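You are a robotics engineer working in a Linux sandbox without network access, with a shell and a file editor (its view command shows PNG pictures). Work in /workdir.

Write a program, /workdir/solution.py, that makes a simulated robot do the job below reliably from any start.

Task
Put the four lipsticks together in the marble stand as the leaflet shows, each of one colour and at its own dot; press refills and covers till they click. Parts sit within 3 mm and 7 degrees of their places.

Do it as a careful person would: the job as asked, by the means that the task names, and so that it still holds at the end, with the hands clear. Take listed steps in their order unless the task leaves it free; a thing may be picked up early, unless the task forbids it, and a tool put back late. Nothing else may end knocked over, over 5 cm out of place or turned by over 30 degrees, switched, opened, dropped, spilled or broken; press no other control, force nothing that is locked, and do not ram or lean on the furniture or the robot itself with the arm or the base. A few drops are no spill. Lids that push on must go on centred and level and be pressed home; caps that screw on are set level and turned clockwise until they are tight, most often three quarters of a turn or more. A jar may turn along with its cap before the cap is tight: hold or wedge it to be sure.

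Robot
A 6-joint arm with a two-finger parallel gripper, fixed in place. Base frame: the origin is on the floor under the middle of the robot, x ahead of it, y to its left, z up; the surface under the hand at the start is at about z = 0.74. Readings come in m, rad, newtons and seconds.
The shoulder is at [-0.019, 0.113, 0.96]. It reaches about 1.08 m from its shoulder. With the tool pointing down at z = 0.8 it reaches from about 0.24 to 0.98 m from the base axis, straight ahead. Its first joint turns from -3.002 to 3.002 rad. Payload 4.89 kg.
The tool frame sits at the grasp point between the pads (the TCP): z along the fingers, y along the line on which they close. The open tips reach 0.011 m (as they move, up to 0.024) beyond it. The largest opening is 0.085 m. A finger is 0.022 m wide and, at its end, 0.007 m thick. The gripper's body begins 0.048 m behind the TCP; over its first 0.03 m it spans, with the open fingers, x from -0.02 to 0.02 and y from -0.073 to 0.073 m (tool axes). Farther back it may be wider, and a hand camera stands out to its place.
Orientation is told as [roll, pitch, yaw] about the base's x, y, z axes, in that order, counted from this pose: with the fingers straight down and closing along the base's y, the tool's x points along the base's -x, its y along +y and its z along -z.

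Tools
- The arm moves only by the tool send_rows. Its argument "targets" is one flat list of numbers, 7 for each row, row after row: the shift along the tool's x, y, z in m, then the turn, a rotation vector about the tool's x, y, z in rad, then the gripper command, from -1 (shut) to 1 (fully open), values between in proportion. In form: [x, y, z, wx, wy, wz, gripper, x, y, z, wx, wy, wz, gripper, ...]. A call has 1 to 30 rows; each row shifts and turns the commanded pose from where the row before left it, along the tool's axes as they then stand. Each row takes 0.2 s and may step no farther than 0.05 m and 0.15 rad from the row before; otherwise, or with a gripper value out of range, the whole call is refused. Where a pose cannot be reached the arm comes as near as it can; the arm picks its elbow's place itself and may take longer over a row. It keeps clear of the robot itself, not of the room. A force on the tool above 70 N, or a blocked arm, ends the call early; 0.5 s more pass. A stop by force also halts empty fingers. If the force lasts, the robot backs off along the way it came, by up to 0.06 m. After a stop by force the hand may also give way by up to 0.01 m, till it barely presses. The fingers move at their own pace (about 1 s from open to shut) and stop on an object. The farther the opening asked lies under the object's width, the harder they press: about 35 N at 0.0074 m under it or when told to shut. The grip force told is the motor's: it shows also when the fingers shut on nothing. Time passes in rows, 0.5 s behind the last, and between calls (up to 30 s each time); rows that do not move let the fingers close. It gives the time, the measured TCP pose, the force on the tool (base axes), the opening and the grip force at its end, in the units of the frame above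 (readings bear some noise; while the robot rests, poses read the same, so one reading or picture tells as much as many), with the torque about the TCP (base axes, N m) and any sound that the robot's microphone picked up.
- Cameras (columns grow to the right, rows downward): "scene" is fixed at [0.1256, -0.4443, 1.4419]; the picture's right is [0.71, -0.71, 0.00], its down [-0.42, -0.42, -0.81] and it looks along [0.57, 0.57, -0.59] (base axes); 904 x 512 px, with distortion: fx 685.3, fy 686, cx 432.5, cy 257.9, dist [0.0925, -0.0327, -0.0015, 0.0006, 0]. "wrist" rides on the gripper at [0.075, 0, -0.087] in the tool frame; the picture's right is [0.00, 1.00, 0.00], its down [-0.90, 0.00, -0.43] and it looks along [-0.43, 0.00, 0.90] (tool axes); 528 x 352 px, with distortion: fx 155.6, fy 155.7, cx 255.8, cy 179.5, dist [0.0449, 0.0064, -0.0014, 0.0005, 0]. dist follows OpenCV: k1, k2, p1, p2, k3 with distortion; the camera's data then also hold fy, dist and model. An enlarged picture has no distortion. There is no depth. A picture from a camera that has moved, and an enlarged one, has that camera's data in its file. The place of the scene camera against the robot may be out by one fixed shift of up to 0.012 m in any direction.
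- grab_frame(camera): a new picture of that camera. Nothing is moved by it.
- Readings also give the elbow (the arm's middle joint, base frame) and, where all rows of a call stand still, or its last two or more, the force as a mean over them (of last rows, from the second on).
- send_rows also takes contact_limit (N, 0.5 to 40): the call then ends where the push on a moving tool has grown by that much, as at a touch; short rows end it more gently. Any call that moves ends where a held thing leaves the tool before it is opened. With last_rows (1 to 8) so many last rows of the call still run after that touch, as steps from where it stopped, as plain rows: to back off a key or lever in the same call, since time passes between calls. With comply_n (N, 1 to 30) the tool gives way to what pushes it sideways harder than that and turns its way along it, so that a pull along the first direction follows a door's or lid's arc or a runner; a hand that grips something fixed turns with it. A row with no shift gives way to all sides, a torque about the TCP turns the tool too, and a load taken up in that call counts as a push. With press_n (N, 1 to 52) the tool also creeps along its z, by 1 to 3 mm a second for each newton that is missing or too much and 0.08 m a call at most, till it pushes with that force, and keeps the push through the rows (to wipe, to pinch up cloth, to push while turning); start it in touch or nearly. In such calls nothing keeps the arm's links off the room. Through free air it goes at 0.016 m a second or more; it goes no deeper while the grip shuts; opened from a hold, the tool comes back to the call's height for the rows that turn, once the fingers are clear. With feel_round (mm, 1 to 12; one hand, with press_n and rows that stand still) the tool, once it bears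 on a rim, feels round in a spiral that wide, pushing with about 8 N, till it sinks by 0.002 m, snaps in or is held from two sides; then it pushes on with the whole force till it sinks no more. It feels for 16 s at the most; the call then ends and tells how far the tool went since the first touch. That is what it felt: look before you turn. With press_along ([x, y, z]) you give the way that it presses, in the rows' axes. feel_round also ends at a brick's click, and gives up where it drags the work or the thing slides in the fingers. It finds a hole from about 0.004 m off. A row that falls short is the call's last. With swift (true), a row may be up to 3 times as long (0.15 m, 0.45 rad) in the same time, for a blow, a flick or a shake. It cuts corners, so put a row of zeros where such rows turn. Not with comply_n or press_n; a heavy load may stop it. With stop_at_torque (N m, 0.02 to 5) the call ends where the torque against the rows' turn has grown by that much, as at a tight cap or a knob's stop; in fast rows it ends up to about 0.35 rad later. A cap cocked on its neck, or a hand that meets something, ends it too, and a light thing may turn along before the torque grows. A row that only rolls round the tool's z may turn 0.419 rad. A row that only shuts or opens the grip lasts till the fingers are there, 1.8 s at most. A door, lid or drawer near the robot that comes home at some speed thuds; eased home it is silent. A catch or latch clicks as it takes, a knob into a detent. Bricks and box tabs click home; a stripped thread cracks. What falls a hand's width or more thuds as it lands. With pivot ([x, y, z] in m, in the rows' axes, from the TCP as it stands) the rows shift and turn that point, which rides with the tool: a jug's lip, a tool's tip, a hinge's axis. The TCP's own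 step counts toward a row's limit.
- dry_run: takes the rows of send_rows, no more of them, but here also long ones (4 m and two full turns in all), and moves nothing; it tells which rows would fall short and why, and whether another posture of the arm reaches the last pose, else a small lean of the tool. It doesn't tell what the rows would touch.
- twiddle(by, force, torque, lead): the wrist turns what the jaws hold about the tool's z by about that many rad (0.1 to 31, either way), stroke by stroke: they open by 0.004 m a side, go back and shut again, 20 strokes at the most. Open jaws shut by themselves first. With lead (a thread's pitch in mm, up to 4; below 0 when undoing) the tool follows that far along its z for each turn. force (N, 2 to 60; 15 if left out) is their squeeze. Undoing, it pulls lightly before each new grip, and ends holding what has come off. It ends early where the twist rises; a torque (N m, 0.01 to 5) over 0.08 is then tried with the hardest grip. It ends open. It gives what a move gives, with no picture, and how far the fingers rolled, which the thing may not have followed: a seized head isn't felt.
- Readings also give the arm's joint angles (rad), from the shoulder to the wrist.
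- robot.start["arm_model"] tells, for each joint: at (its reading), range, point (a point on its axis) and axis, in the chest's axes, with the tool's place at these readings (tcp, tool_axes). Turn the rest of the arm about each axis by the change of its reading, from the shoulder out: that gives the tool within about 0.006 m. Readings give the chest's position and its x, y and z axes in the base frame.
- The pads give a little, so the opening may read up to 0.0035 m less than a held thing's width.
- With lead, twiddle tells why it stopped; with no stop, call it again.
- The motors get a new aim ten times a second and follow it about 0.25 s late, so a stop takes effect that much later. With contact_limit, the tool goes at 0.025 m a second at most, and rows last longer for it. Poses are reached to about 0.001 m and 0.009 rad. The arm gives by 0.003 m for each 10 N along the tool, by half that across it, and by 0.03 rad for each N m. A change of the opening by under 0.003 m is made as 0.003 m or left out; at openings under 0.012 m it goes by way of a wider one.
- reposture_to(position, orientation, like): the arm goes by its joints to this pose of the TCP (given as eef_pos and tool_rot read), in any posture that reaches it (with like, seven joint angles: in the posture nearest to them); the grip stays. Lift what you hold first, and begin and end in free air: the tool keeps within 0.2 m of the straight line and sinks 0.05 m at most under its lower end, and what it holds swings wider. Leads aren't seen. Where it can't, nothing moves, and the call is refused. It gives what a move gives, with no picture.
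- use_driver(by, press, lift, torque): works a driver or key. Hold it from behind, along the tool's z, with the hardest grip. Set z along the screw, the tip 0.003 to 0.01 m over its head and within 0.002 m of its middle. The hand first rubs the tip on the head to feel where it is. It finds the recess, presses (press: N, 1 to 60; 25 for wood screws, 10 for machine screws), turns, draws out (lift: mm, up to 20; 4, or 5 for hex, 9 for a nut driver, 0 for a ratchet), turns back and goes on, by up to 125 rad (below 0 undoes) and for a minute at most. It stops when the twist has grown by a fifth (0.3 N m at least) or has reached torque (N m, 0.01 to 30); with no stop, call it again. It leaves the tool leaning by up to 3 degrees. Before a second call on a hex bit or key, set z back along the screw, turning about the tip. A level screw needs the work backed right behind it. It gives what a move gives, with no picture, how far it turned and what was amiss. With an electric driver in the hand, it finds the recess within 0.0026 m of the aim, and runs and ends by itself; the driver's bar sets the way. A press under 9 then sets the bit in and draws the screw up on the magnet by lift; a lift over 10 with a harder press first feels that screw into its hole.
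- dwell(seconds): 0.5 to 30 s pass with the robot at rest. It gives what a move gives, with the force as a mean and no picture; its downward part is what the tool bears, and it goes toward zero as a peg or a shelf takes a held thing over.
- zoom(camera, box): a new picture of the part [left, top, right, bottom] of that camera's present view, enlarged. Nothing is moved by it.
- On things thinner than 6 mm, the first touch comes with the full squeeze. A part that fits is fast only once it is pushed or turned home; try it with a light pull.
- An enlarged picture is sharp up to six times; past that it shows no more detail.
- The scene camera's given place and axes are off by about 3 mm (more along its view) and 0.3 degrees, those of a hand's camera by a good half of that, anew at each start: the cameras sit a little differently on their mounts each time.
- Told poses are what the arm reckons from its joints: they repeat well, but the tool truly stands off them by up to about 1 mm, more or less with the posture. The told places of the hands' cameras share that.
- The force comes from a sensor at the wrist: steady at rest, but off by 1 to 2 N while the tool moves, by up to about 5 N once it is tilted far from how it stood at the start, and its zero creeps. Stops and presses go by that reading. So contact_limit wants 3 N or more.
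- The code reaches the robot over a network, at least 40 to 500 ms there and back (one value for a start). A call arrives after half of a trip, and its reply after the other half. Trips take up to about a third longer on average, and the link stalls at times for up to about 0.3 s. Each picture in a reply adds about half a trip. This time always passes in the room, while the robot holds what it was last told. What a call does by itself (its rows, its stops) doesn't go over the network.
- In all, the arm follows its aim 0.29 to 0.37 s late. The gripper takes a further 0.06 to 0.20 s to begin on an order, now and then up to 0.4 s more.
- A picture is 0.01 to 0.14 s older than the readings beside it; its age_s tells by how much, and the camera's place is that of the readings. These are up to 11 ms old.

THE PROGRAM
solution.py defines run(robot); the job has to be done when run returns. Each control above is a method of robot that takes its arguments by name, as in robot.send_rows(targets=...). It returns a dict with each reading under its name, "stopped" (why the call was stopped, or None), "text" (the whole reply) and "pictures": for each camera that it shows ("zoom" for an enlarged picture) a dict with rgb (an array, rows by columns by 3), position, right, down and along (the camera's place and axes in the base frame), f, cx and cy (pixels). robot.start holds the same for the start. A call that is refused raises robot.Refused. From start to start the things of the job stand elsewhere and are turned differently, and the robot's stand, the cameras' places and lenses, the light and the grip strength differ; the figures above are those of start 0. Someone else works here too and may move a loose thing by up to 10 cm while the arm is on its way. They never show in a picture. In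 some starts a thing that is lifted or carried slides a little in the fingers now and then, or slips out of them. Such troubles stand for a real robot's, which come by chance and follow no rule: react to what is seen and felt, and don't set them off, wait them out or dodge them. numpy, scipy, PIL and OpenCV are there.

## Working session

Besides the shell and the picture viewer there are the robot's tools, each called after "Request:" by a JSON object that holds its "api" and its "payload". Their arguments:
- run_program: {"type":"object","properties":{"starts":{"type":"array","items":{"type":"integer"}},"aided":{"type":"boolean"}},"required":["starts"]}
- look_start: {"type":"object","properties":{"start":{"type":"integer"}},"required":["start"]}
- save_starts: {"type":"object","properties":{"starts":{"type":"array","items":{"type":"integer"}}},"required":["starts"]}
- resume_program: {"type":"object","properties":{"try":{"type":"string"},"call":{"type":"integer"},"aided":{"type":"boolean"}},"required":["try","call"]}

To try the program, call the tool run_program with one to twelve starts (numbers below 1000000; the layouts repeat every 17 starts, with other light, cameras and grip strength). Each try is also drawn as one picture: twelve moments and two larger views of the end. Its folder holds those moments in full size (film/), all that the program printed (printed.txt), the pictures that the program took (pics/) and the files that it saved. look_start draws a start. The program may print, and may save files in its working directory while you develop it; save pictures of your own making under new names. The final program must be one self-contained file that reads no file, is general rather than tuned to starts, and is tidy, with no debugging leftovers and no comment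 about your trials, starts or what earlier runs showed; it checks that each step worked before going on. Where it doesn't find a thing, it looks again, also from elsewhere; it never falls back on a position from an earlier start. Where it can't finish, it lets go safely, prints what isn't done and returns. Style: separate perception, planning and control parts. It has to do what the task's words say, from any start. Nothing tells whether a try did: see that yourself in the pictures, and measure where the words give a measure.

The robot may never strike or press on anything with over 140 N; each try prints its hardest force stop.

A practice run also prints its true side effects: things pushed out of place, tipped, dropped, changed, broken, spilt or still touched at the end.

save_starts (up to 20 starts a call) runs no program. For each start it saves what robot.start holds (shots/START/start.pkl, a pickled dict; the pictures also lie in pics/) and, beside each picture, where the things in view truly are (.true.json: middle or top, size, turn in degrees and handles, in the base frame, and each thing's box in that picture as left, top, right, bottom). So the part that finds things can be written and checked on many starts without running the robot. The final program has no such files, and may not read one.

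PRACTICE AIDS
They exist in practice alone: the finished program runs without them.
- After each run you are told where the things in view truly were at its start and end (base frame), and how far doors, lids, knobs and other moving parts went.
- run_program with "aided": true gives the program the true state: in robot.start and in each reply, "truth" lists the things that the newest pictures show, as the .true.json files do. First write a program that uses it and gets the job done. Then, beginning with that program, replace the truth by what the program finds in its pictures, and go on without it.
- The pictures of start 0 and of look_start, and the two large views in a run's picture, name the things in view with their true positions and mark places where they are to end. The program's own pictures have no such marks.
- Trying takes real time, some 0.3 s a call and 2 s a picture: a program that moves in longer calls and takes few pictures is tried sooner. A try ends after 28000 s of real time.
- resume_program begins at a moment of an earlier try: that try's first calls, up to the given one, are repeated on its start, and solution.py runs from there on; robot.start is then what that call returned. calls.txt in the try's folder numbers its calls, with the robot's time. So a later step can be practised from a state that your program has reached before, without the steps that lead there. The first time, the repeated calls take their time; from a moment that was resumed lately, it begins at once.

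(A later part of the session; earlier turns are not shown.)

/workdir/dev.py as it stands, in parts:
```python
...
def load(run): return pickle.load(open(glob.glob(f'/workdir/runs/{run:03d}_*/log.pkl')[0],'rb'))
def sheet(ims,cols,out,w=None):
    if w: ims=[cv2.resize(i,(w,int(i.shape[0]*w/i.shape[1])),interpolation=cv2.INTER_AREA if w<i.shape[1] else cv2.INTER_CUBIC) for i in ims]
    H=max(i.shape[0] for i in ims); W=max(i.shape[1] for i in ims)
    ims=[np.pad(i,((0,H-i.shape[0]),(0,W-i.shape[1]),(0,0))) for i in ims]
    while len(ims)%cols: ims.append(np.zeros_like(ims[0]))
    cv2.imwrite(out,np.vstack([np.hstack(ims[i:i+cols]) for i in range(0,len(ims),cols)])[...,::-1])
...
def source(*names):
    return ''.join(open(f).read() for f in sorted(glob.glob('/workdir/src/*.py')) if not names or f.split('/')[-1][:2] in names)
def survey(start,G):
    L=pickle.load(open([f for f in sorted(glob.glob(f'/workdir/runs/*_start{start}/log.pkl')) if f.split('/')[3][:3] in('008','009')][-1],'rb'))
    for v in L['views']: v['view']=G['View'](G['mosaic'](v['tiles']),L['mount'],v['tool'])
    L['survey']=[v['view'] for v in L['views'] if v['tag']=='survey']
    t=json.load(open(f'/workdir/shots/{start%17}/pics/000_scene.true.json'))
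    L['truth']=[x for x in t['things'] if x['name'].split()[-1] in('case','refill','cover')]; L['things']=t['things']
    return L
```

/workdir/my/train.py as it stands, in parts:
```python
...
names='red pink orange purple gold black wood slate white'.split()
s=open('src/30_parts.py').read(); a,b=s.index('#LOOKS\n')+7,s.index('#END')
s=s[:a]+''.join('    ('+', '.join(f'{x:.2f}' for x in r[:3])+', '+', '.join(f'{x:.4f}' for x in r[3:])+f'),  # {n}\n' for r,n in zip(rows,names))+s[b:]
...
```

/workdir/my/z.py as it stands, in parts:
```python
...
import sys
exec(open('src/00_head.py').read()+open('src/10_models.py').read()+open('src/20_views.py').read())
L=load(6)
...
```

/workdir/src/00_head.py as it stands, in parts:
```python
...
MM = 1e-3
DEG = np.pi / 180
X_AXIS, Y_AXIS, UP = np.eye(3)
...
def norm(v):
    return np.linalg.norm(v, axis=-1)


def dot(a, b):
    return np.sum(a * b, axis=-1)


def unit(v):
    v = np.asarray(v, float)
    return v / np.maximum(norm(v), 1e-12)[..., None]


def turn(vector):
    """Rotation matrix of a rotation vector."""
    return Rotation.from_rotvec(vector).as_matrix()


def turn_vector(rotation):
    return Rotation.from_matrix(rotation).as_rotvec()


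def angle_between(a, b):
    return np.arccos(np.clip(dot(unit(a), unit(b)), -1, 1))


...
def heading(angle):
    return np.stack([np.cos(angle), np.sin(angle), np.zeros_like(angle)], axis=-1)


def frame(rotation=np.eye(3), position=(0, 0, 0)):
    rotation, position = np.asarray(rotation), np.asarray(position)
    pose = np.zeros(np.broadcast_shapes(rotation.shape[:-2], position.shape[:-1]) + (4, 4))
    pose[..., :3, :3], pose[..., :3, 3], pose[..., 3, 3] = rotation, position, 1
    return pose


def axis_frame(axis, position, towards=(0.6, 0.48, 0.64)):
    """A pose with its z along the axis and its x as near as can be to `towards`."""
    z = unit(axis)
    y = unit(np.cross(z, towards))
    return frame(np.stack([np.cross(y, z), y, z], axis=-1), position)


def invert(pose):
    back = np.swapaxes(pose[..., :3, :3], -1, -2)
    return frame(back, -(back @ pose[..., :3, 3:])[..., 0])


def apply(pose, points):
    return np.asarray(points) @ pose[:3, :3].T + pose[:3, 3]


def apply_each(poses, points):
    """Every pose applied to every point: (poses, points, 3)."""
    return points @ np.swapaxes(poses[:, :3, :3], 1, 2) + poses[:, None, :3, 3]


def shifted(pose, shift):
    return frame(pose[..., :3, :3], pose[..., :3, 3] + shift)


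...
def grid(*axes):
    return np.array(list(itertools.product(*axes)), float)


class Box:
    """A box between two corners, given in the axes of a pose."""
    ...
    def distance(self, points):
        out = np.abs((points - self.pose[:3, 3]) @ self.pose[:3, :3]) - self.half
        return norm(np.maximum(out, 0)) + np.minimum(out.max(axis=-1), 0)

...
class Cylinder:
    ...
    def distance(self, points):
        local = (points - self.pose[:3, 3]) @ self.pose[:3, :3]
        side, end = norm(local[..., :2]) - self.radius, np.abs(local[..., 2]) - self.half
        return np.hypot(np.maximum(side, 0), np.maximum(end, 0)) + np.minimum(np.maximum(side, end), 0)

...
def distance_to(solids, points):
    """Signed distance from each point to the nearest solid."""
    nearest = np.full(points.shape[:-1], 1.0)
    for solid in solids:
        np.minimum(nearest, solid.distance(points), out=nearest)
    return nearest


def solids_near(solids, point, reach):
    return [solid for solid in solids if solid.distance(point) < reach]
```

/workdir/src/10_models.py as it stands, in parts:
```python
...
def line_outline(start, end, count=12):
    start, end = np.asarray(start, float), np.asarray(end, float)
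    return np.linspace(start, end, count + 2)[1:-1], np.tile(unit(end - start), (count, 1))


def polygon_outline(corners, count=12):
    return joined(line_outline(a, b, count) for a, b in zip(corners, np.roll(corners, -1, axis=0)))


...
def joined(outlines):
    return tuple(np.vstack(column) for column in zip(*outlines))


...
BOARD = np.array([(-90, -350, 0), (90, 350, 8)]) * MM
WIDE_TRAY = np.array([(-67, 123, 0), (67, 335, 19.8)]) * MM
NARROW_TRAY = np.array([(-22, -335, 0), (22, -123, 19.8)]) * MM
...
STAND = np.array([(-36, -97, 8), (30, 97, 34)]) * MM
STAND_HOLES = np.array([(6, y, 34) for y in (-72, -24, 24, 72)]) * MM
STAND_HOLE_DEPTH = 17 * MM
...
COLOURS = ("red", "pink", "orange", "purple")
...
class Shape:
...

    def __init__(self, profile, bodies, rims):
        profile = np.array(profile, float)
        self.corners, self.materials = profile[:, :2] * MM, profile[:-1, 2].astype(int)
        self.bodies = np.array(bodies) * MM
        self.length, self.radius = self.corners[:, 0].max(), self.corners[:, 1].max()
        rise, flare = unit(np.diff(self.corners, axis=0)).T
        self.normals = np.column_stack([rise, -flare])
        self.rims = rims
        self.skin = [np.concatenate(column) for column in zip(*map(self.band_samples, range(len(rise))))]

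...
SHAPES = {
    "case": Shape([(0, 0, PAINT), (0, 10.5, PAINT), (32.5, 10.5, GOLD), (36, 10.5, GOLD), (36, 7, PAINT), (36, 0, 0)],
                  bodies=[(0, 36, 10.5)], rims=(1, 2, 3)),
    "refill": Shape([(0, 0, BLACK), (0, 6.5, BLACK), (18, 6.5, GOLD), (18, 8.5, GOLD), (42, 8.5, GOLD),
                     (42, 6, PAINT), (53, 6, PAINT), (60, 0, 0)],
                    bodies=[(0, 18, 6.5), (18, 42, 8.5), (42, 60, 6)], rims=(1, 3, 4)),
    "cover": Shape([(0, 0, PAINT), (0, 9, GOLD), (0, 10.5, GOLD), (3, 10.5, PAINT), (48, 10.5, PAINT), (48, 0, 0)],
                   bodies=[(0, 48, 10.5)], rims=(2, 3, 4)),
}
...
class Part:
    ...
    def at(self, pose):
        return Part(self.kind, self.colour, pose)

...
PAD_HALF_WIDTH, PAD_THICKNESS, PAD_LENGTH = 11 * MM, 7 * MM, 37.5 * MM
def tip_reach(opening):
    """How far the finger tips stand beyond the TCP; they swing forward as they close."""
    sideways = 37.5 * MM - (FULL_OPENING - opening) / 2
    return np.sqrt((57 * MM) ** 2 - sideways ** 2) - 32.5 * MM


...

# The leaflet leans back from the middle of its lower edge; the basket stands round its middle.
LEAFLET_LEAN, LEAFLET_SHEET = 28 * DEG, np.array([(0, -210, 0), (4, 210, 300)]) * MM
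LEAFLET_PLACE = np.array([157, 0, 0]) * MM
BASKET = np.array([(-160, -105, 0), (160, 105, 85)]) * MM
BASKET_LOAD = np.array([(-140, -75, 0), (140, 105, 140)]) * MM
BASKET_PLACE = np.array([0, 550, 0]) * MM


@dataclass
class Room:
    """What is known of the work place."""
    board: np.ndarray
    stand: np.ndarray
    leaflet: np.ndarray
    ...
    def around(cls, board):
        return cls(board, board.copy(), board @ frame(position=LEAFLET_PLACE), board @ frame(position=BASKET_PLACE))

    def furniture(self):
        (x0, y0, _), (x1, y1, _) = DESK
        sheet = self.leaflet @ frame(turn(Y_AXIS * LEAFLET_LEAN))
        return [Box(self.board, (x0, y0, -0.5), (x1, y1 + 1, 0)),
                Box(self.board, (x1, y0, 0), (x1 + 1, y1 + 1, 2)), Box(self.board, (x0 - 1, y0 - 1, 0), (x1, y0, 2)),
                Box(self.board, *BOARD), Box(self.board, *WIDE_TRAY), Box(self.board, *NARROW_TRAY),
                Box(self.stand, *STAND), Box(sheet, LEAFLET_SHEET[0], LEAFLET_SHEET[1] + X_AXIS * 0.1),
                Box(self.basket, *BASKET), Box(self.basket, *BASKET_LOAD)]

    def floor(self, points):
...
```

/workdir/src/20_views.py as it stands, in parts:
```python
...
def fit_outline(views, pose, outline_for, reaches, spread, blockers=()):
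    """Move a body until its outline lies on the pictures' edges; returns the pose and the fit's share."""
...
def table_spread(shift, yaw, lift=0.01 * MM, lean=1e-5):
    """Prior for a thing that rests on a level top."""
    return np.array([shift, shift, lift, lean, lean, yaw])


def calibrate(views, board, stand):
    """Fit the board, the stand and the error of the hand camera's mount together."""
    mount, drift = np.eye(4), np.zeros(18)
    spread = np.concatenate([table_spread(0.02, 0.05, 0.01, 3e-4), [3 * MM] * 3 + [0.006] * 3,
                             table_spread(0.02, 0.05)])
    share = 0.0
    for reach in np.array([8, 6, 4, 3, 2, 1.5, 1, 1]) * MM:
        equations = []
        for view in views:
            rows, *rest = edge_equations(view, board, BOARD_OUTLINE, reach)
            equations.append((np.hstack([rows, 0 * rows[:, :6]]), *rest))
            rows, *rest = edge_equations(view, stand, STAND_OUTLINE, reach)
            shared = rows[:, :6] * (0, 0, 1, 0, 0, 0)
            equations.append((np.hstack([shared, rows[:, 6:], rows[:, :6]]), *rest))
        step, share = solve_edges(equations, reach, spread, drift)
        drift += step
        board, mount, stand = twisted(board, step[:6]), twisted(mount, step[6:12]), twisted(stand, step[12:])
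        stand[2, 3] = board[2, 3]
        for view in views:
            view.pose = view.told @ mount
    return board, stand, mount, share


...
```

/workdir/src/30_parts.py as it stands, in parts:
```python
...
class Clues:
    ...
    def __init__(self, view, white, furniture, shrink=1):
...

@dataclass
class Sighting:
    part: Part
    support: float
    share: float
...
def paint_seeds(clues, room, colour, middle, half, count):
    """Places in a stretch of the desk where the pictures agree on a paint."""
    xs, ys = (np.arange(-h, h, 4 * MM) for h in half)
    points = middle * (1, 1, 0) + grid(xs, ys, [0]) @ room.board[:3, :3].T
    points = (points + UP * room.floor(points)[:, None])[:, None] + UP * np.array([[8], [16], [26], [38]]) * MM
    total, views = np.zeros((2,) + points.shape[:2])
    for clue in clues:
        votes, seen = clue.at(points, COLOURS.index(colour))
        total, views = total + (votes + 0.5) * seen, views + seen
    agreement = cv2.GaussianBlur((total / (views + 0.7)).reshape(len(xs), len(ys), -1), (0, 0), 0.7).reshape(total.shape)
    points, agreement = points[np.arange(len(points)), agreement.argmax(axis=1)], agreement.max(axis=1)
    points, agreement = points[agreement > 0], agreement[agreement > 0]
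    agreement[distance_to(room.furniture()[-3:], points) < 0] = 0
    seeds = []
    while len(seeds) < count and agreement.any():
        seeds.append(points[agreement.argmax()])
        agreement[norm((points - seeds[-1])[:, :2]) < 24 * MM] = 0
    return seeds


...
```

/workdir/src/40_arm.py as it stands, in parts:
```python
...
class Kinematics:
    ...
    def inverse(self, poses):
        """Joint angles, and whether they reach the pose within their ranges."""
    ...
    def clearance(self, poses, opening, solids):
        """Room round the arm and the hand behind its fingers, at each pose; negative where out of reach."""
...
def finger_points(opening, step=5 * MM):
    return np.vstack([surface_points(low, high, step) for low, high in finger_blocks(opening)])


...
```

View /workdir/my/a.png

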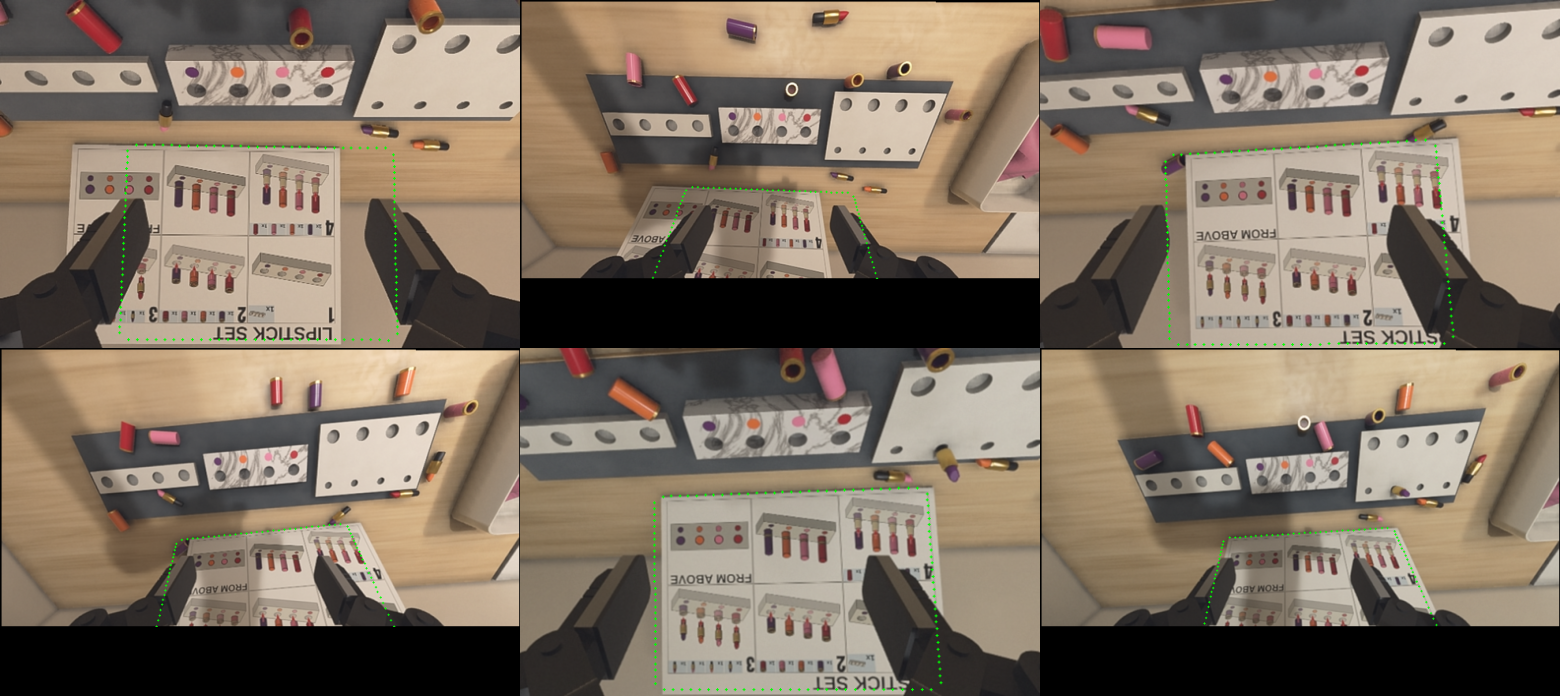

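```bash
cd /workdir && python3 - <<'E'
s=open('src/10_models.py').read()
a,b=s.index('# The leaflet leans back'),s.index('@dataclass\nclass Room')
s=s[:a]+'''# The leaflet leans back from the middle of its lower edge; the basket stands round its middle.
LEAFLET_SHEET = frame(turn(Y_AXIS * 30 * DEG), UP * 3 * MM)
LEAFLET = np.array([(-0.5, -211, -6), (60, 211, 300)]) * MM
LEAFLET_OUTLINE = polygon_outline(apply(LEAFLET_SHEET, np.array(
    [(0, -210, 3), (0, 210, 3), (0, 210, 297), (0, -210, 297)]) * MM), 24)
BASKET = np.array([(-158, -99.5, 0), (158, 99.5, 81)]) * MM
BASKET_LOAD = np.array([(-140, -75, 0), (140, 105, 140)]) * MM
BASKET_OUTLINE = joined(line_outline(np.array(start) * MM, np.array(end) * MM, 24) for start, end in (
    ((-120, -100, 80), (120, -100, 80)), ((-120, -96.5, 0), (120, -96.5, 0)),
    ((-158, -70, 80), (-158, 60, 80)), ((158, -70, 80), (158, 60, 80))))


'''+s[b:]
s=s.replace('''        return cls(board, board.copy(), board @ frame(position=LEAFLET_PLACE), board @ frame(position=BASKET_PLACE))
''','''        """A first guess, to start looking from: the leaflet behind the board and the basket beyond its end."""
        return cls(board, board.copy(), board @ frame(position=X_AXIS * 0.15), board @ frame(position=Y_AXIS * 0.55))
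''')
s=s.replace('''        sheet = self.leaflet @ frame(turn(Y_AXIS * LEAFLET_LEAN))
        return [Box(self.board, (x0, y0, -0.5), (x1, y1 + 1, 0)),
                Box(self.board, (x1, y0, 0), (x1 + 1, y1 + 1, 2)), Box(self.board, (x0 - 1, y0 - 1, 0), (x1, y0, 2)),
                Box(self.board, *BOARD), Box(self.board, *WIDE_TRAY), Box(self.board, *NARROW_TRAY),
                Box(self.stand, *STAND), Box(sheet, LEAFLET_SHEET[0], LEAFLET_SHEET[1] + X_AXIS * 0.1),
                Box(self.basket, *BASKET), Box(self.basket, *BASKET_LOAD)]
''','''        walls = [((x1, y0, 0), (x1 + 1, y1 + 1, 2)), ((x0 - 1, y0 - 1, 0), (x1, y0, 2))]
        desks = [((x0, y0, -0.5), (x1, y1 + 1, 0)), ((-0.15, y1, 0), (x1, y1 + 1, 0.16))]
        return ([Box(self.board, *block) for block in walls + desks + [BOARD, WIDE_TRAY, NARROW_TRAY]]
                + [Box(self.stand, *STAND)] + self.bystanders())

    def bystanders(self):
        return [Box(self.leaflet @ LEAFLET_SHEET, *LEAFLET), Box(self.basket, *BASKET), Box(self.basket, *BASKET_LOAD)]
''')
s=s.replace('''    def __init__(self, profile, bodies, rims):''','''    def __init__(self, profile, bodies, rims, grip):''')
s=s.replace('''        self.rims = rims
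''','''        self.rims, self.grip = rims, np.array(grip) * MM
''')
s=s.replace("rims=(1, 2, 3))","rims=(1, 2, 3), grip=(0, 36))").replace("rims=(1, 3, 4))","rims=(1, 3, 4), grip=(18, 40.5))").replace("rims=(2, 3, 4))","rims=(2, 3, 4), grip=(0, 47))")
s=s.replace('''

@dataclass
class Part:''','''# Heights of a part's lower end over the stand's top: as it meets what takes it, and when it is home.
ENTRY = {"case": 0, "refill": 36 * MM - STAND_HOLE_DEPTH, "cover": 60 * MM - STAND_HOLE_DEPTH}
HOME = {"case": -STAND_HOLE_DEPTH, "refill": 18 * MM - STAND_HOLE_DEPTH, "cover": 36 * MM - STAND_HOLE_DEPTH}


@dataclass
class Part:''')
open('src/10_models.py','w').write(s)
s=open('src/30_parts.py').read()
s=s.replace('room.furniture()[-3:]','room.bystanders()')
open('src/30_parts.py','w').write(s)
s=open('src/20_views.py').read()
s=s.replace('''def calibrate(''','''def search_outline(views, pose, outline, offsets):
    """Fit a thing that stands on the desk from several starting places and keep the best fit."""
    spread = table_spread(0.03, 0.05)
    starts = [fit_outline(views, pose @ frame(position=offset), lambda eye: outline, (18, 10, 4), spread)
              for offset in offsets]
    return fit_outline(views, max(starts, key=lambda fit: fit[1])[0], lambda eye: outline, (4, 2, 2), spread)


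def calibrate(''')
open('src/20_views.py','w').write(s)
E
cat > src/50_grasp.py <<'E'


@dataclass
class Grasp:
    """A way to hold a part: the tool's pose, the pose over it, and how wide the fingers pass the part."""
    pose: np.ndarray
    above: np.ndarray
    width: float
    opening: float
    cost: float


def side_grips(kind):
    """Tool poses in the part's frame that hold it across its axis.

    Returns the poses, how poor a hold each is, and which leave the part free to be pushed home.
    """
    shape = SHAPES[kind]
    depths = np.array([3, 5, shape.radius / MM - 1.3, 11, 16]) * MM
    lean, flip, depth, height = grid(np.arange(0, 151, 15) * DEG, (1, -1), depths, np.arange(-4, 50, 3.5) * MM).T
    along = np.column_stack([np.sin(lean), 0 * lean, -np.cos(lean)])
    across = np.column_stack([np.cos(lean), 0 * lean, np.sin(lean)])
    tip = np.column_stack([depth - PAD_HALF_WIDTH * np.abs(np.cos(lean)), 0 * lean, height])
    stations = np.arange(*shape.grip, 0.5 * MM)
    offsets = stations[:, None] * UP - tip[:, None]
    behind = -dot(offsets, along[:, None])
    touching = (np.abs(dot(offsets, across[:, None])) < PAD_HALF_WIDTH) & (behind > 0) & (behind < PAD_LENGTH)
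    contact = touching.sum(axis=1) * 0.5 * MM
    off_middle = np.abs(touching @ stations / np.maximum(touching.sum(axis=1), 1) - shape.length / 2)
    poses = axis_frame(along, tip - along * tip_reach(2 * shape.radius), -flip[:, None] * across)
    costs = (np.maximum(1 - contact / (17 * MM), 0) * 3 + np.maximum(1 - depth / (8 * MM), 0) * 3
             + off_middle / (40 * MM))
    bare = max(-HOME[kind] if kind == "case" else shape.grip[0], 0) + 2 * MM
    placeable = (height - PAD_HALF_WIDTH * np.sin(lean) > bare) & (lean < 80 * DEG)
    sound = contact > 7 * MM
    return poses[sound], costs[sound], placeable[sound]


def end_grips(kind):
    """Tool poses in the part's frame that hold it by its two ends."""
    shape = SHAPES[kind]
    lean, flip, depth = grid(np.arange(-30, 31, 15) * DEG, (1, -1), np.array([2, 6]) * MM).T
    middle = UP * shape.length / 2 + X_AXIS * (depth - tip_reach(shape.length))[:, None]
    return axis_frame(np.tile(X_AXIS, (len(lean), 1)), middle, flip[:, None] * Y_AXIS)[lean == 0]


def spun(pose, grips, step):
    """Every grip at every turn round the part's axis: (grips, turns, 4, 4)."""
    return pose @ frame(turn(UP * np.arange(0, 2 * np.pi - 1e-6, step)[:, None])) @ grips[:, None]


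def posture_costs(arm, poses):
    """Cheap costs of tool poses; infinite where the arm cannot take them."""
    joints, reached = arm.inverse(poses)
    costs = (np.maximum(0.6 - joints[..., 2], 0) * 2 + np.maximum(np.abs(joints[..., 5]) - 2.5, 0)
             + np.maximum(np.abs(joints[..., 4] - np.pi / 2) - 0.7, 0) + 2 * np.abs(poses[..., 2, 1]))
    return np.where(reached & (poses[..., 2, 2] < -0.25), costs, np.inf)


def way_in(poses):
    """The direction, as near to straight up as the fingers' plane allows, from which the hand comes."""
    return unit(UP - poses[..., :3, 1] * poses[..., 2:3, 1])


def crowding(arm, poses, width, gap, solids, rise):
    """Costs of the lack of room round each pose and the way in to it; infinite where something is hit."""
    opening, way = width + 2 * gap, way_in(poses)
    nearby = solids_near(solids, poses[0, :3, 3], 0.16)
    points = np.vstack([finger_points(opening) + UP * (tip_reach(width) - tip_reach(opening)),
                        finger_points(width, 12 * MM)])
    costs = np.full(len(poses), np.inf)
    rooms = [distance_to(nearby, apply_each(poses, points)).min(axis=1)]
    clear = rooms[0] > 0.8 * MM
    if clear.any():
        poses, way = poses[clear], way[clear]
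        fingers = np.min([distance_to(nearby, apply_each(shifted(poses, way * back), points)).min(axis=1)
                          for back in np.array([4, 12, 24, 40]) * MM], axis=0)
        body = np.min([arm.clearance(shifted(poses, way * back), opening, solids) for back in (0, rise)], axis=0)
        penalty = 2.5 * np.maximum(1 - fingers / (4.5 * MM), 0) + 2 * np.maximum(1 - body / (14 * MM), 0)
        costs[clear] = np.where((fingers > 0.8 * MM) & (body > 2 * MM), penalty, np.inf)
    return costs


def cheapest_grasps(arm, poses, costs, width, solids, rise, gaps=(5 * MM, 2 * MM)):
    """Yields (index, Grasp) for the poses that have room, cheapest first."""
    order = np.argsort(costs)[:np.isfinite(costs).sum()]
    waiting = []
    for first in range(0, len(order), 60):
        batch = order[first:first + 60]
        totals = costs[batch] + [crowding(arm, poses[batch], width, gap, solids, rise) + (gaps[0] - gap) / (5 * MM)
                                 for gap in gaps]
        waiting += [(total, index, gaps[k]) for total, index, k in zip(totals.min(axis=0), batch, totals.argmin(axis=0))
                    if np.isfinite(total)]
        waiting.sort(reverse=True)
        while waiting and (first + 60 >= len(order) or waiting[-1][0] <= costs[order[first + 60]]):
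            total, index, gap = waiting.pop()
            pose = poses[index]
            yield index, Grasp(pose, shifted(pose, way_in(pose) * rise), width, width + 2 * gap, total)


def plan_release(arm, target, grip, width, solids, rise, step=15 * DEG):
    """The best way to hold a part at a target pose with a given grip, or None."""
    poses = spun(target, grip[None], step)[0]
    return next(cheapest_grasps(arm, poses, posture_costs(arm, poses), width, solids, rise, (3 * MM,)), (0, None))[1]


def plan_transfer(arm, part, grips, costs, width, solids, targets, target_solids, rise):
    """The cheapest pair of grasps that takes a part from where it is to one of the targets, or None."""
    poses = spun(part.pose, grips, 10 * DEG)
    ends = np.array([posture_costs(arm, spun(target, grips, 15 * DEG)).min(axis=1) for target in targets])
    totals = posture_costs(arm, poses) + (costs + ends.min(axis=0))[:, None]
    best, best_cost, releases = None, np.inf, {}
    for index, grasp in cheapest_grasps(arm, poses.reshape(-1, 4, 4), totals.ravel(), width, solids, 45 * MM):
        if grasp.cost >= best_cost or len(releases) > 25:
            break
        grip = index // poses.shape[1]
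        if grip not in releases:
            options = [(plan_release(arm, targets[k], grips[grip], width, target_solids, rise), targets[k])
                       for k in np.argsort(ends[:, grip])[:4]]
            releases[grip] = min((option for option in options if option[0]), key=lambda o: o[0].cost, default=None)
        if releases[grip]:
            cost = grasp.cost - ends[:, grip].min() + releases[grip][0].cost
            if cost < best_cost:
                best, best_cost = Transfer(grasp, *releases[grip], cost), cost
    return best


@dataclass
class Transfer:
    pick: Grasp
    release: Grasp
    target: np.ndarray
    cost: float


def plan_fitting(arm, room, part, home):
    """Take a part straight to its place in the stand."""
    grips, costs, placeable = side_grips(part.kind)
    lean = np.arccos(-grips[:, 2, 2])
    costs = costs + np.abs(lean - 35 * DEG) + 0.5 * (grips[:, 2, 0] > 0.01)
    solids = room.solids(without=[(part.kind, part.colour)])
    others = room.solids(without=[(kind, part.colour) for kind in SHAPES])
    others += [solid for kind in SHAPES if kind != part.kind and (kind, part.colour) in room.parts
               and norm((room.parts[kind, part.colour].middle - home[:3, 3])[:2]) > 10 * MM
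               for solid in room.parts[kind, part.colour].solids()]
    return plan_transfer(arm, part, grips[placeable], costs[placeable], 2 * part.shape.radius, solids,
                         [home], others, 60 * MM)


def spare_places(arm, room, part):
    """Poses on the free desk in front of the board in which a part is easy to take for fitting."""
    spots = apply(room.board, grid((-0.19, -0.23, -0.27), np.arange(-0.3, 0.31, 0.06), [part.shape.radius]))
    others = [other.middle for other in room.parts.values() if other is not part]
    space = np.minimum(norm(spots[:, None] - np.reshape(others, (-1, 3))).min(axis=1, initial=1), 0.11)
    reach = norm((spots - arm.shoulder)[:, :2])
    order = np.argsort(-20 * space + 2 * np.abs(reach - 0.55) + 0.5 * norm(spots - part.middle))
    places = []
    for spot in spots[order[:2]]:
        bearing = np.arctan2(*(spot - arm.shoulder)[1::-1])
        for axis in heading(bearing + np.array([100, -100, 135, -135]) * DEG):
            places.append(axis_frame(axis, spot - axis * part.shape.length / 2))
    return places


def plan_setting_aside(arm, room, part):
    """Lay a part on the free desk, from where it can be taken with a better grip."""
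    solids, places = room.solids(without=[(part.kind, part.colour)]), spare_places(arm, room, part)
    grips, costs, _ = side_grips(part.kind)
    plans = [plan_transfer(arm, part, grips, costs + 0.5 * np.abs(grips[:, 2, 2]), 2 * part.shape.radius,
                           solids, places, solids, 45 * MM)]
    if part.kind != "refill":
        grips = end_grips(part.kind)
        plans.append(plan_transfer(arm, part, grips, np.full(len(grips), 1.5), part.shape.length,
                                   solids, places, solids, 45 * MM))
    return min(filter(None, plans), key=lambda plan: plan.cost, default=None)
E
cat > my/mkrooms.py <<'E'
from dev import *
exec(source('00','10','20','30'))
np.set_printoptions(precision=1,suppress=True,linewidth=200)
R=pickle.load(open('my/boards.pkl','rb')); F=pickle.load(open('my/found.pkl','rb'))
for s in range(17):
  L=survey(s,globals()); room=Room.around(L['board']); B=room.board
  vs=[v['view'] for v in L['views'] if v['tag'] in('leaflet','survey')]
  t=time.time()
  T,sh=search_outline(vs,room.leaflet,LEAFLET_OUTLINE,grid([0],np.arange(-.15,.16,.03),[0]))
  U,sb=search_outline(vs,room.basket,BASKET_OUTLINE,grid((-.03,0,.03),(-.03,0,.03),[0]))
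  E=invert(B)@T; G=invert(B)@U
  print(s,E[:2,3]*1e3,round(sh,2),G[:2,3]*1e3,(turn_vector(G[:3,:3])/DEG)[2:],round(sb,2),round(time.time()-t,1))
  R[s].update(leaflet=T,basket=U)
  room.leaflet,room.basket,room.stand=T,U,L['stand']
  parts={k:Part(*k,p) for k,p in F[s].items()}
  for k,p in parts.items():
    blockers=solids_near(room.furniture()+[x for q in parts.values() for x in q.solids()],p.middle,.08)
    blockers=solids_near(room.furniture()+[x for q in parts.values() if q is not p for x in q.solids()],p.middle,.08)
    p.pose,share=fit_outline(L['survey'],p.pose,p.shape.outline,[2.5,2,1.5,1.2],np.array([.003]*3+[.1,.1,1e-5]),blockers)
  R[s]['parts']={k:p.pose for k,p in parts.items()}
  TC=[('case',c) for c in COLOURS]+[(k,c) for c in COLOURS for k in('refill','cover')]
  e=np.array([parts[k].middle-t['centre'] for k,t in zip(TC,L['truth'])])*1e3; e-=np.median(e,0)
  print('    ',norm(e),np.array([angle_between(parts[k].axis,UP)/DEG-t['tilt'] for k,t in zip(TC,L['truth'])]).round())
pickle.dump(R,open('my/boards.pkl','wb'))
E
./py my/mkrooms.py
```

```text
0 [149.5 -15.8] 1.0 [  0.1 548.5] [-0.1] 0.94 0.4
     [0.8 0.8 0.5 0.3 0.3 0.9 0.7 0.4 0.5 0.6 0.9 1.1] [ 2.  1. -2. -1. -1.  1. -1.  2. -1.  1. -0.  1.]
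1 [156.9   0. ] 0.9 [  1.3 549.4] [-0.2] 0.79 0.4
     [0.3 1.3 0.3 0.6 1.8 2.3 1.  1.3 1.7 1.  1.2 0.9] [  1.   1.  -0.   1.   1. -33.  -0.   1.  -1.  -0.  -3.   1.]
2 [152.1 -83.8] 0.97 [ -0.2 548.5] [0.] 0.85 0.4
     [0.3 0.7 0.4 0.6 2.  0.9 0.7 1.2 1.9 0.9 0.8 1.2] [ 0.  1.  1.  1.  4.  0. -1. -1.  0.  0. -0. -1.]
3 [157.3  14.8] 1.0 [ -0.3 548.1] [-0.1] 0.95 0.4
     [0.2 0.5 0.8 0.2 0.8 0.5 1.  0.8 0.6 0.1 0.8 0.7] [ 1.  1.  1.  1. -0. -0.  1.  1. -1.  1.  1.  1.]
4 [156.5  -0.2] 0.99 [  0.6 548.4] [-0.1] 0.83 0.4
     [0.6 0.4 0.8 0.4 1.  1.  0.3 0.8 1.3 0.5 0.3 0.5] [ 2.  1.  1.  0.  0.  1. -2.  1. -0.  0.  1.  2.]
5 [157.   0.] 0.99 [  0.6 548.9] [-0.2] 0.83 0.4
     [0.4 0.4 0.3 0.6 0.6 0.7 0.6 0.9 5.2 0.6 0.6 1.3] [ 1.  1. -1. -1.  0.  1. -1.  1. -2. -1. -2.  1.]
6 [147.9  30.8] 0.91 [  1.2 548.9] [-0.2] 0.74 0.4
     [0.3 0.6 0.4 0.2 1.9 0.6 0.9 0.1 0.8 0.7 1.5 3. ] [-0.  1. -1. -0. -3.  1. -1. -1. -1.  0.  1.  0.]
7 [143.3  25.5] 0.99 [  1.3 548.9] [-0.2] 0.9 0.4
     [0.5 0.9 0.5 0.4 0.6 0.7 0.9 1.  1.3 0.9 1.1 1.4] [ 1.  2.  0.  2. -0. -0.  0.  0. -4. -1.  2.  1.]
8 [144.3 -18.7] 0.94 [  0.7 548.5] [-0.1] 0.87 0.4
     [0.5 0.7 0.5 0.3 0.9 0.8 1.1 0.4 0.6 0.2 0.8 0.7] [ 0.  1.  2.  1. -4. -0.  1.  1. -0.  1. -0.  1.]
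9 [156.9   0.1] 1.0 [  0.8 549.4] [-0.] 0.94 0.4
     [0.2 0.4 0.3 0.1 0.4 0.5 1.3 0.7 1.4 0.4 1.3 1.1] [ 1.  0.  0.  0.  2.  1.  1. -1.  1.  1.  0.  0.]
10 [156.6  -0.1] 1.0 [  0.2 548.9] [-0.1] 0.72 0.4
     [0.3 0.3 0.5 0.3 0.7 0.3 0.7 0.4 0.4 0.3 0.7 0.9] [ 0.  1.  1.  1. -0.  1. -1.  0. -1.  0.  1.  1.]
11 [157.   -0.2] 1.0 [  0.2 548.6] [-0.2] 0.88 0.4
     [0.3 0.5 0.4 0.5 0.4 0.9 1.5 0.  2.  0.9 0.9 1. ] [ 0.  0.  0. -1. -1.  1.  1. -1.  1. -1. -0.  1.]
12 [156.6   0. ] 1.0 [  0.3 549. ] [-0.] 0.94 0.4
     [0.4 0.3 0.3 0.4 0.5 0.6 0.8 1.2 0.6 0.7 0.7 1. ] [-1.  1.  1.  1. -0.  1.  2.  0. -2.  1. -1.  1.]
13 [156.3  -0.1] 0.88 [ -0.4 548.3] [-0.1] 0.89 0.4
     [0.3 0.7 0.7 0.5 0.4 1.8 1.  0.8 1.9 0.6 0.2 0.4] [ 1.  1.  3.  2.  1.  1.  1.  0.  2.  1. -1.  1.]
14 [156.7  -0.1] 0.98 [  0.1 548.6] [-0.1] 0.85 0.4
     [0.6 0.3 0.2 0.2 0.4 0.6 0.3 0.5 0.9 0.9 0.7 0.9] [ 2.  1.  1.  0. -2. -1.  2.  0. -2.  0.  4.  1.]
15 [156.7  -0.1] 1.0 [ -0.  548.4] [-0.1] 0.82 0.4
     [0.3 0.5 0.2 0.1 0.8 0.3 0.3 3.5 1.8 0.4 0.5 0.3] [-1.  1.  0.  3.  0.  0. -1.  3.  2.  1. -0. -0.]
16 [156.8  -0.7] 0.91 [  0.2 546.8] [-0.3] 0.78 0.4
     [0.7 0.9 0.3 0.2 3.6 0.7 0.9 1.8 0.9 0.7 0.4 4.1] [ 2.  1.  1.  1.  0. -0. -1. -0. -0. -2.  1.  3.]
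```

```bash
cd /workdir && cat >> dev.py <<'E'
def layout(s,G):
    r=pickle.load(open('/workdir/my/boards.pkl','rb'))[s]
    room=G['Room'](r['board'],r['stand'],r['leaflet'],r['basket'],{k:G['Part'](*k,p) for k,p in r['parts'].items()})
    return room,G['Kinematics'](np.add(r['chest'],r['p0']))
E
cat > my/t_plan.py <<'E'
from dev import *
exec(source('00','10','20','30','40','50'))
def desc(pl,part):
    g=invert(part.pose)@pl.pick.pose
    return f"{pl.cost:.1f}(a{np.arccos(-g[2,2])/DEG:.0f}{'B' if g[2,0]>.01 else 'A'}r{np.arcsin(pl.pick.pose[2,1])/DEG:.0f}g{(pl.pick.opening-pl.pick.width)*500:.0f})"
for s in map(int,sys.argv[1:]):
  room,arm=layout(s,globals()); t=time.time(); out=[]
  order=['purple','orange','pink','red']
  for kind in ('case','refill','cover'):
    todo=list(COLOURS)
    while todo:
      c=todo.pop(0); part=room.parts[kind,c]
      home=room.stand@frame(position=STAND_HOLES[order.index(c)]+UP*HOME[kind])
      pl=plan_fitting(arm,room,part,home); o=f"{kind[:3]}{c[0]}:"
      if pl: o+=desc(pl,part)
      if not pl or pl.cost>4:
        p2=plan_setting_aside(arm,room,part)
        o+=' S'+(desc(p2,part) if p2 else 'NONE')
      out.append(o); room.parts[kind,c]=part.at(home)
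  print(s,f"{time.time()-t:.0f}s",' '.join(out),flush=True)
E
(OMP_NUM_THREADS=1 ./py my/t_plan.py 0 1 2 3 4 5 6 7 > my/p1.txt &  OMP_NUM_THREADS=1 ./py my/t_plan.py 8 9 10 11 12 13 14 15 16 > my/p2.txt; wait); cat my/p1.txt my/p2.txt
```

```text
0 24s casr:0.7(a45Ar-1g5) casp:2.0(a45Ar-1g5) caso: S1.4(a90Ar3g5) casp:3.8(a75Br5g5) refr: S3.9(a105Br26g5) refp:2.5(a75Br4g5) refo:2.9(a75Br8g5) refp:3.7(a75Br-1g2) covr:3.5(a60Ar9g5) covp:4.1(a60Ar-7g5) S0.3(a105Ar3g5) covo:1.2(a45Ar2g5) covp:2.5(a75Br-1g5)
1 36s casr:0.7(a45Ar-0g5) casp:0.7(a45Ar0g5) caso:3.8(a75Br2g5) casp:0.7(a45Ar0g5) refr: SNONE refp: S1.9(a105Ar2g5) refo:1.8(a75Br-3g5) refp:2.5(a75Br4g5) covr:0.7(a30Ar-5g5) covp: SNONE covo:2.4(a30Ar4g5) covp:4.5(a75Br13g5) S1.5(a90Ar1g5)
2 18s casr:0.7(a45Ar-0g5) casp:0.7(a45Ar0g5) caso:0.7(a45Ar0g5) casp:0.7(a45Ar-0g5) refr:3.3(a60Ar4g5) refp:3.3(a60Ar-5g5) refo: SNONE refp:4.8(a60Ar-6g2) S3.3(a60Ar-6g2) covr:2.7(a60Ar5g5) covp:1.1(a60Br-0g5) covo:4.1(a45Br3g5) S1.4(a105Br3g5) covp:0.3(a45Ar2g5)
3 15s casr:0.7(a45Ar-0g5) casp:0.7(a45Ar-0g5) caso:0.7(a45Ar-1g5) casp:0.7(a45Ar-1g5) refr:2.4(a45Ar1g5) refp: S3.3(a90Ar2g2) refo: SNONE refp: S0.6(a105Br2g5) covr:0.2(a45Ar0g5) covp:2.7(a60Ar-3g5) covo:1.1(a60Ar4g5) covp:2.6(a60Ar13g5)
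4 34s casr:0.8(a45Ar-1g5) casp:0.7(a45Ar-0g5) caso:3.8(a75Br-4g5) casp:0.7(a45Ar0g5) refr:2.8(a75Br-4g5) refp:2.8(a75Br6g5) refo:2.7(a75Br3g5) refp: S1.2(a90Ar-1g5) covr:0.4(a45Ar-3g5) covp:0.1(a30Ar1g5) covo: S1.5(a90Ar0g5) covp:2.5(a75Br-5g5)
5 17s casr:0.7(a45Ar-0g5) casp:0.7(a45Ar0g5) caso: S1.4(a105Ar-0g5) casp: S2.8(a120Ar2g5) refr:2.2(a45Ar0g5) refp:2.8(a75Br7g5) refo: SNONE refp:7.0(a75Br12g2) S3.1(a90Br12g2) covr:0.2(a45Ar-0g5) covp:0.2(a45Ar-1g5) covo:1.3(a60Ar3g5) covp:1.1(a45Ar-1g2)
6 31s casr:3.9(a75Br-2g5) casp:0.7(a45Ar-0g5) caso:1.9(a45Ar1g5) casp:5.8(a75Br0g5) S1.2(a90Br0g5) refr: SNONE refp:7.0(a75Br6g2) S2.1(a75Br6g5) refo: SNONE refp: S4.0(a105Br-5g5) covr:1.0(a45Ar-6g5) covp:0.5(a60Ar0g5) covo: S0.3(a75Ar4g5) covp: S2.3(a105Br2g5)
7 31s casr:0.7(a45Ar-0g5) casp:0.7(a45Ar0g5) caso:3.5(a75Br0g5) casp:0.7(a45Ar0g5) refr:6.3(a75Br0g2) S4.7(a105Ar-0g2) refp: S3.1(a105Ar2g2) refo: SNONE refp:0.2(a30Ar-0g5) covr:0.8(a60Ar2g5) covp:2.3(a60Ar6g5) covo:0.2(a45Ar-0g5) covp:2.7(a75Br5g5)
8 30s casr:0.7(a45Ar0g5) casp:0.7(a45Ar-0g5) caso:0.7(a45Ar-2g5) casp:0.7(a45Ar-0g5) refr: SNONE refp: SNONE refo: SNONE refp:3.0(a75Br3g5) covr:3.1(a45Br2g5) covp:0.3(a45Ar0g5) covo:0.5(a45Ar0g5) covp:2.6(a60Ar3g5)
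9 16s casr:0.8(a45Ar1g5) casp:0.7(a45Ar0g5) caso:0.7(a45Ar0g5) casp:0.7(a45Ar0g5) refr:0.2(a30Ar-0g5) refp:2.6(a75Br-0g5) refo:5.4(a75Br11g5) S1.9(a90Ar-1g5) refp:2.4(a75Br2g5) covr:1.2(a45Ar5g5) covp:3.1(a60Ar-4g5) covo:2.6(a60Ar-3g5) covp:2.6(a60Ar3g5)
10 48s casr:0.7(a45Ar0g5) casp:0.7(a45Ar0g5) caso:0.7(a45Ar-0g5) casp:0.7(a45Ar0g5) refr:1.7(a30Ar1g5) refp:2.7(a75Br1g5) refo: S2.0(a105Ar22g2) refp: S1.3(a90Ar-4g5) covr:1.8(a45Ar1g2) covp:3.3(a45Ar10g5) covo: S1.5(a90Ar0g5) covp:4.8(a75Ar-18g2) S1.5(a90Ar1g5)
11 34s casr:0.7(a45Ar-0g5) casp:0.7(a45Ar-0g5) caso: S1.4(a90Ar4g5) casp: S1.9(a90Ar-5g5) refr:2.1(a60Ar10g5) refp: S1.7(a120Br-3g5) refo:2.4(a75Br0g5) refp: S0.6(a105Ar2g5) covr:0.6(a45Ar-1g5) covp:6.0(a60Br-15g2) S0.8(a105Ar5g5) covo:0.3(a45Ar-3g5) covp:0.5(a60Ar0g5)
12 32s casr:4.0(a75Br3g5) casp:0.7(a45Ar-0g5) caso:0.7(a45Ar-0g5) casp:0.7(a45Ar-0g5) refr: S1.4(a120Br-5g5) refp:5.4(a75Br1g2) S1.7(a105Br1g5) refo: S4.0(a75Br-3g2) refp:2.5(a75Br-4g5) covr:0.7(a60Ar-3g5) covp:2.6(a60Ar1g5) covo: S1.5(a90Ar-1g5) covp:0.3(a45Ar-0g5)
13 56s casr:0.7(a45Ar-0g5) casp:0.7(a45Ar-0g5) caso:3.9(a75Br4g5) casp:0.7(a45Ar-0g5) refr: S2.9(a105Ar-24g2) refp: S2.4(a105Br-11g2) refo: SNONE refp:2.7(a75Br4g5) covr:2.7(a60Ar-3g5) covp:2.5(a30Ar-1g5) covo:4.5(a60Ar-6g5) S0.5(a105Br6g5) covp: S1.5(a90Ar1g5)
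14 20s casr: S0.2(a105Ar0g5) casp:0.7(a45Ar-0g5) caso:0.7(a45Ar0g5) casp:0.7(a45Ar-0g5) refr:4.8(a75Br-0g2) S3.5(a75Ar0g2) refp:0.2(a30Ar-1g5) refo: SNONE refp:2.4(a75Br1g5) covr:2.6(a60Ar-2g5) covp:0.3(a45Ar-0g5) covo:0.5(a45Ar-1g5) covp:0.4(a45Ar-0g5)
15 17s casr:3.9(a75Br4g5) casp:0.7(a45Ar0g5) caso:0.7(a45Ar0g5) casp: S1.3(a90Ar4g5) refr:2.7(a75Br-2g5) refp:1.7(a75Br-0g5) refo:2.9(a75Br1g5) refp: S0.6(a90Ar0g5) covr:3.0(a60Ar4g5) covp: S1.3(a90Ar3g5) covo:0.9(a60Ar0g5) covp:1.0(a60Br1g5)
16 21s casr:0.8(a45Ar2g5) casp:0.7(a45Ar-0g5) caso:0.7(a45Ar-0g5) casp:0.7(a45Ar-0g5) refr:4.5(a75Br-0g5) S1.9(a90Ar0g5) refp:3.8(a75Br-3g2) refo: SNONE refp:1.5(a75Br0g5) covr:2.7(a60Ar-4g5) covp:0.1(a30Ar-0g5) covo:1.5(a45Ar11g5) covp: S0.5(a105Ar-1g5)
```

```bash
cd /workdir && cat > my/hard.py <<'E'
from dev import *
exec(source('00','10','20','30','40','50'))
np.set_printoptions(precision=0,suppress=True,linewidth=200)
H=[(1,'refill','red'),(1,'cover','pink'),(2,'refill','orange'),(3,'refill','orange'),(5,'refill','orange'),(6,'refill','red'),(6,'refill','orange'),(7,'refill','orange'),(8,'refill','red'),(8,'refill','pink'),(8,'refill','orange'),(13,'refill','orange'),(14,'refill','orange'),(16,'refill','orange'),(0,'refill','red')]
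ims=[]
for s,k,c in H:
  room,arm=layout(s,globals()); p=room.parts[k,c]; B=room.board
  print(s,k,c,apply(invert(B),p.middle)*1e3,(B[:3,:3].T@p.axis)*100,'radius',round(norm((p.middle-arm.shoulder)[:2]),3))
  im=np.full((300,300,3),255,np.uint8); q=apply(invert(B),p.middle)
  P=apply(B,grid(q[0]+np.linspace(.06,-.06,300),q[1]+np.linspace(.06,-.06,300),[0]))
  best=np.zeros(len(P)); 
  for z in (0.002,.01,.022,.04): best+=distance_to(room.furniture(),P+UP*z)<0
  im=np.uint8(np.repeat((255-45*best)[:,None],3,1))
  for o in room.parts.values():
    if norm(o.middle-p.middle)<.1:
      for b,so in enumerate(o.solids()):
        m=np.min([so.distance(P+UP*z) for z in np.arange(.004,.04,.002)],0)<0
        im[m]=dict(red=(200,0,0),pink=(255,130,200),orange=(255,130,0),purple=(120,0,160))[o.colour] if o.kind!='refill' or b==2 else ((0,0,0),(200,170,40))[b]
  im=im.reshape(300,300,3).copy(); cv2.putText(im,f'{s}',(3,18),0,.6,(0,0,255),2); im[-1]=0; im[:,-1]=0; ims.append(im)
sheet(ims,5,'my/a.png',240)
E
./py my/hard.py
```

```text
1 refill red [  3. 438.   8.] [100.  -0.  -2.] radius 0.974
1 cover pink [  36. -277.   17.] [-18.  98.  -1.] radius 0.655
2 refill orange [148. 262.   8.] [-11. -99.  -0.] radius 1.026
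3 refill orange [ 17. 347.  16.] [-99. -11.   2.] radius 0.986
5 refill orange [-180.  253.    4.] [42. 91.  3.] radius 0.709
6 refill red [ 78. 314.  17.] [  -5. -100.    5.] radius 0.982
6 refill orange [ 29. 369.   8.] [ 99. -16.   1.] radius 0.981
7 refill orange [ 83. 287.  17.] [-26. -96.   7.] radius 0.867
8 refill red [ 26. 359.   8.] [-100.   -4.    6.] radius 0.896
8 refill pink [135. 105.   7.] [18. 98. -2.] radius 0.817
8 refill orange [-81. 238.  16.] [-19.  98.   1.] radius 0.734
13 refill orange [ 87. 298.  14.] [-35.  94.  -3.] radius 1.002
14 refill orange [127. 197.   8.] [-86. -51.   3.] radius 0.832
16 refill orange [ 77. 274.  16.] [  3. 100.   1.] radius 0.782
0 refill red [-80. 193.  16.] [31. 95.  1.] radius 0.64
```

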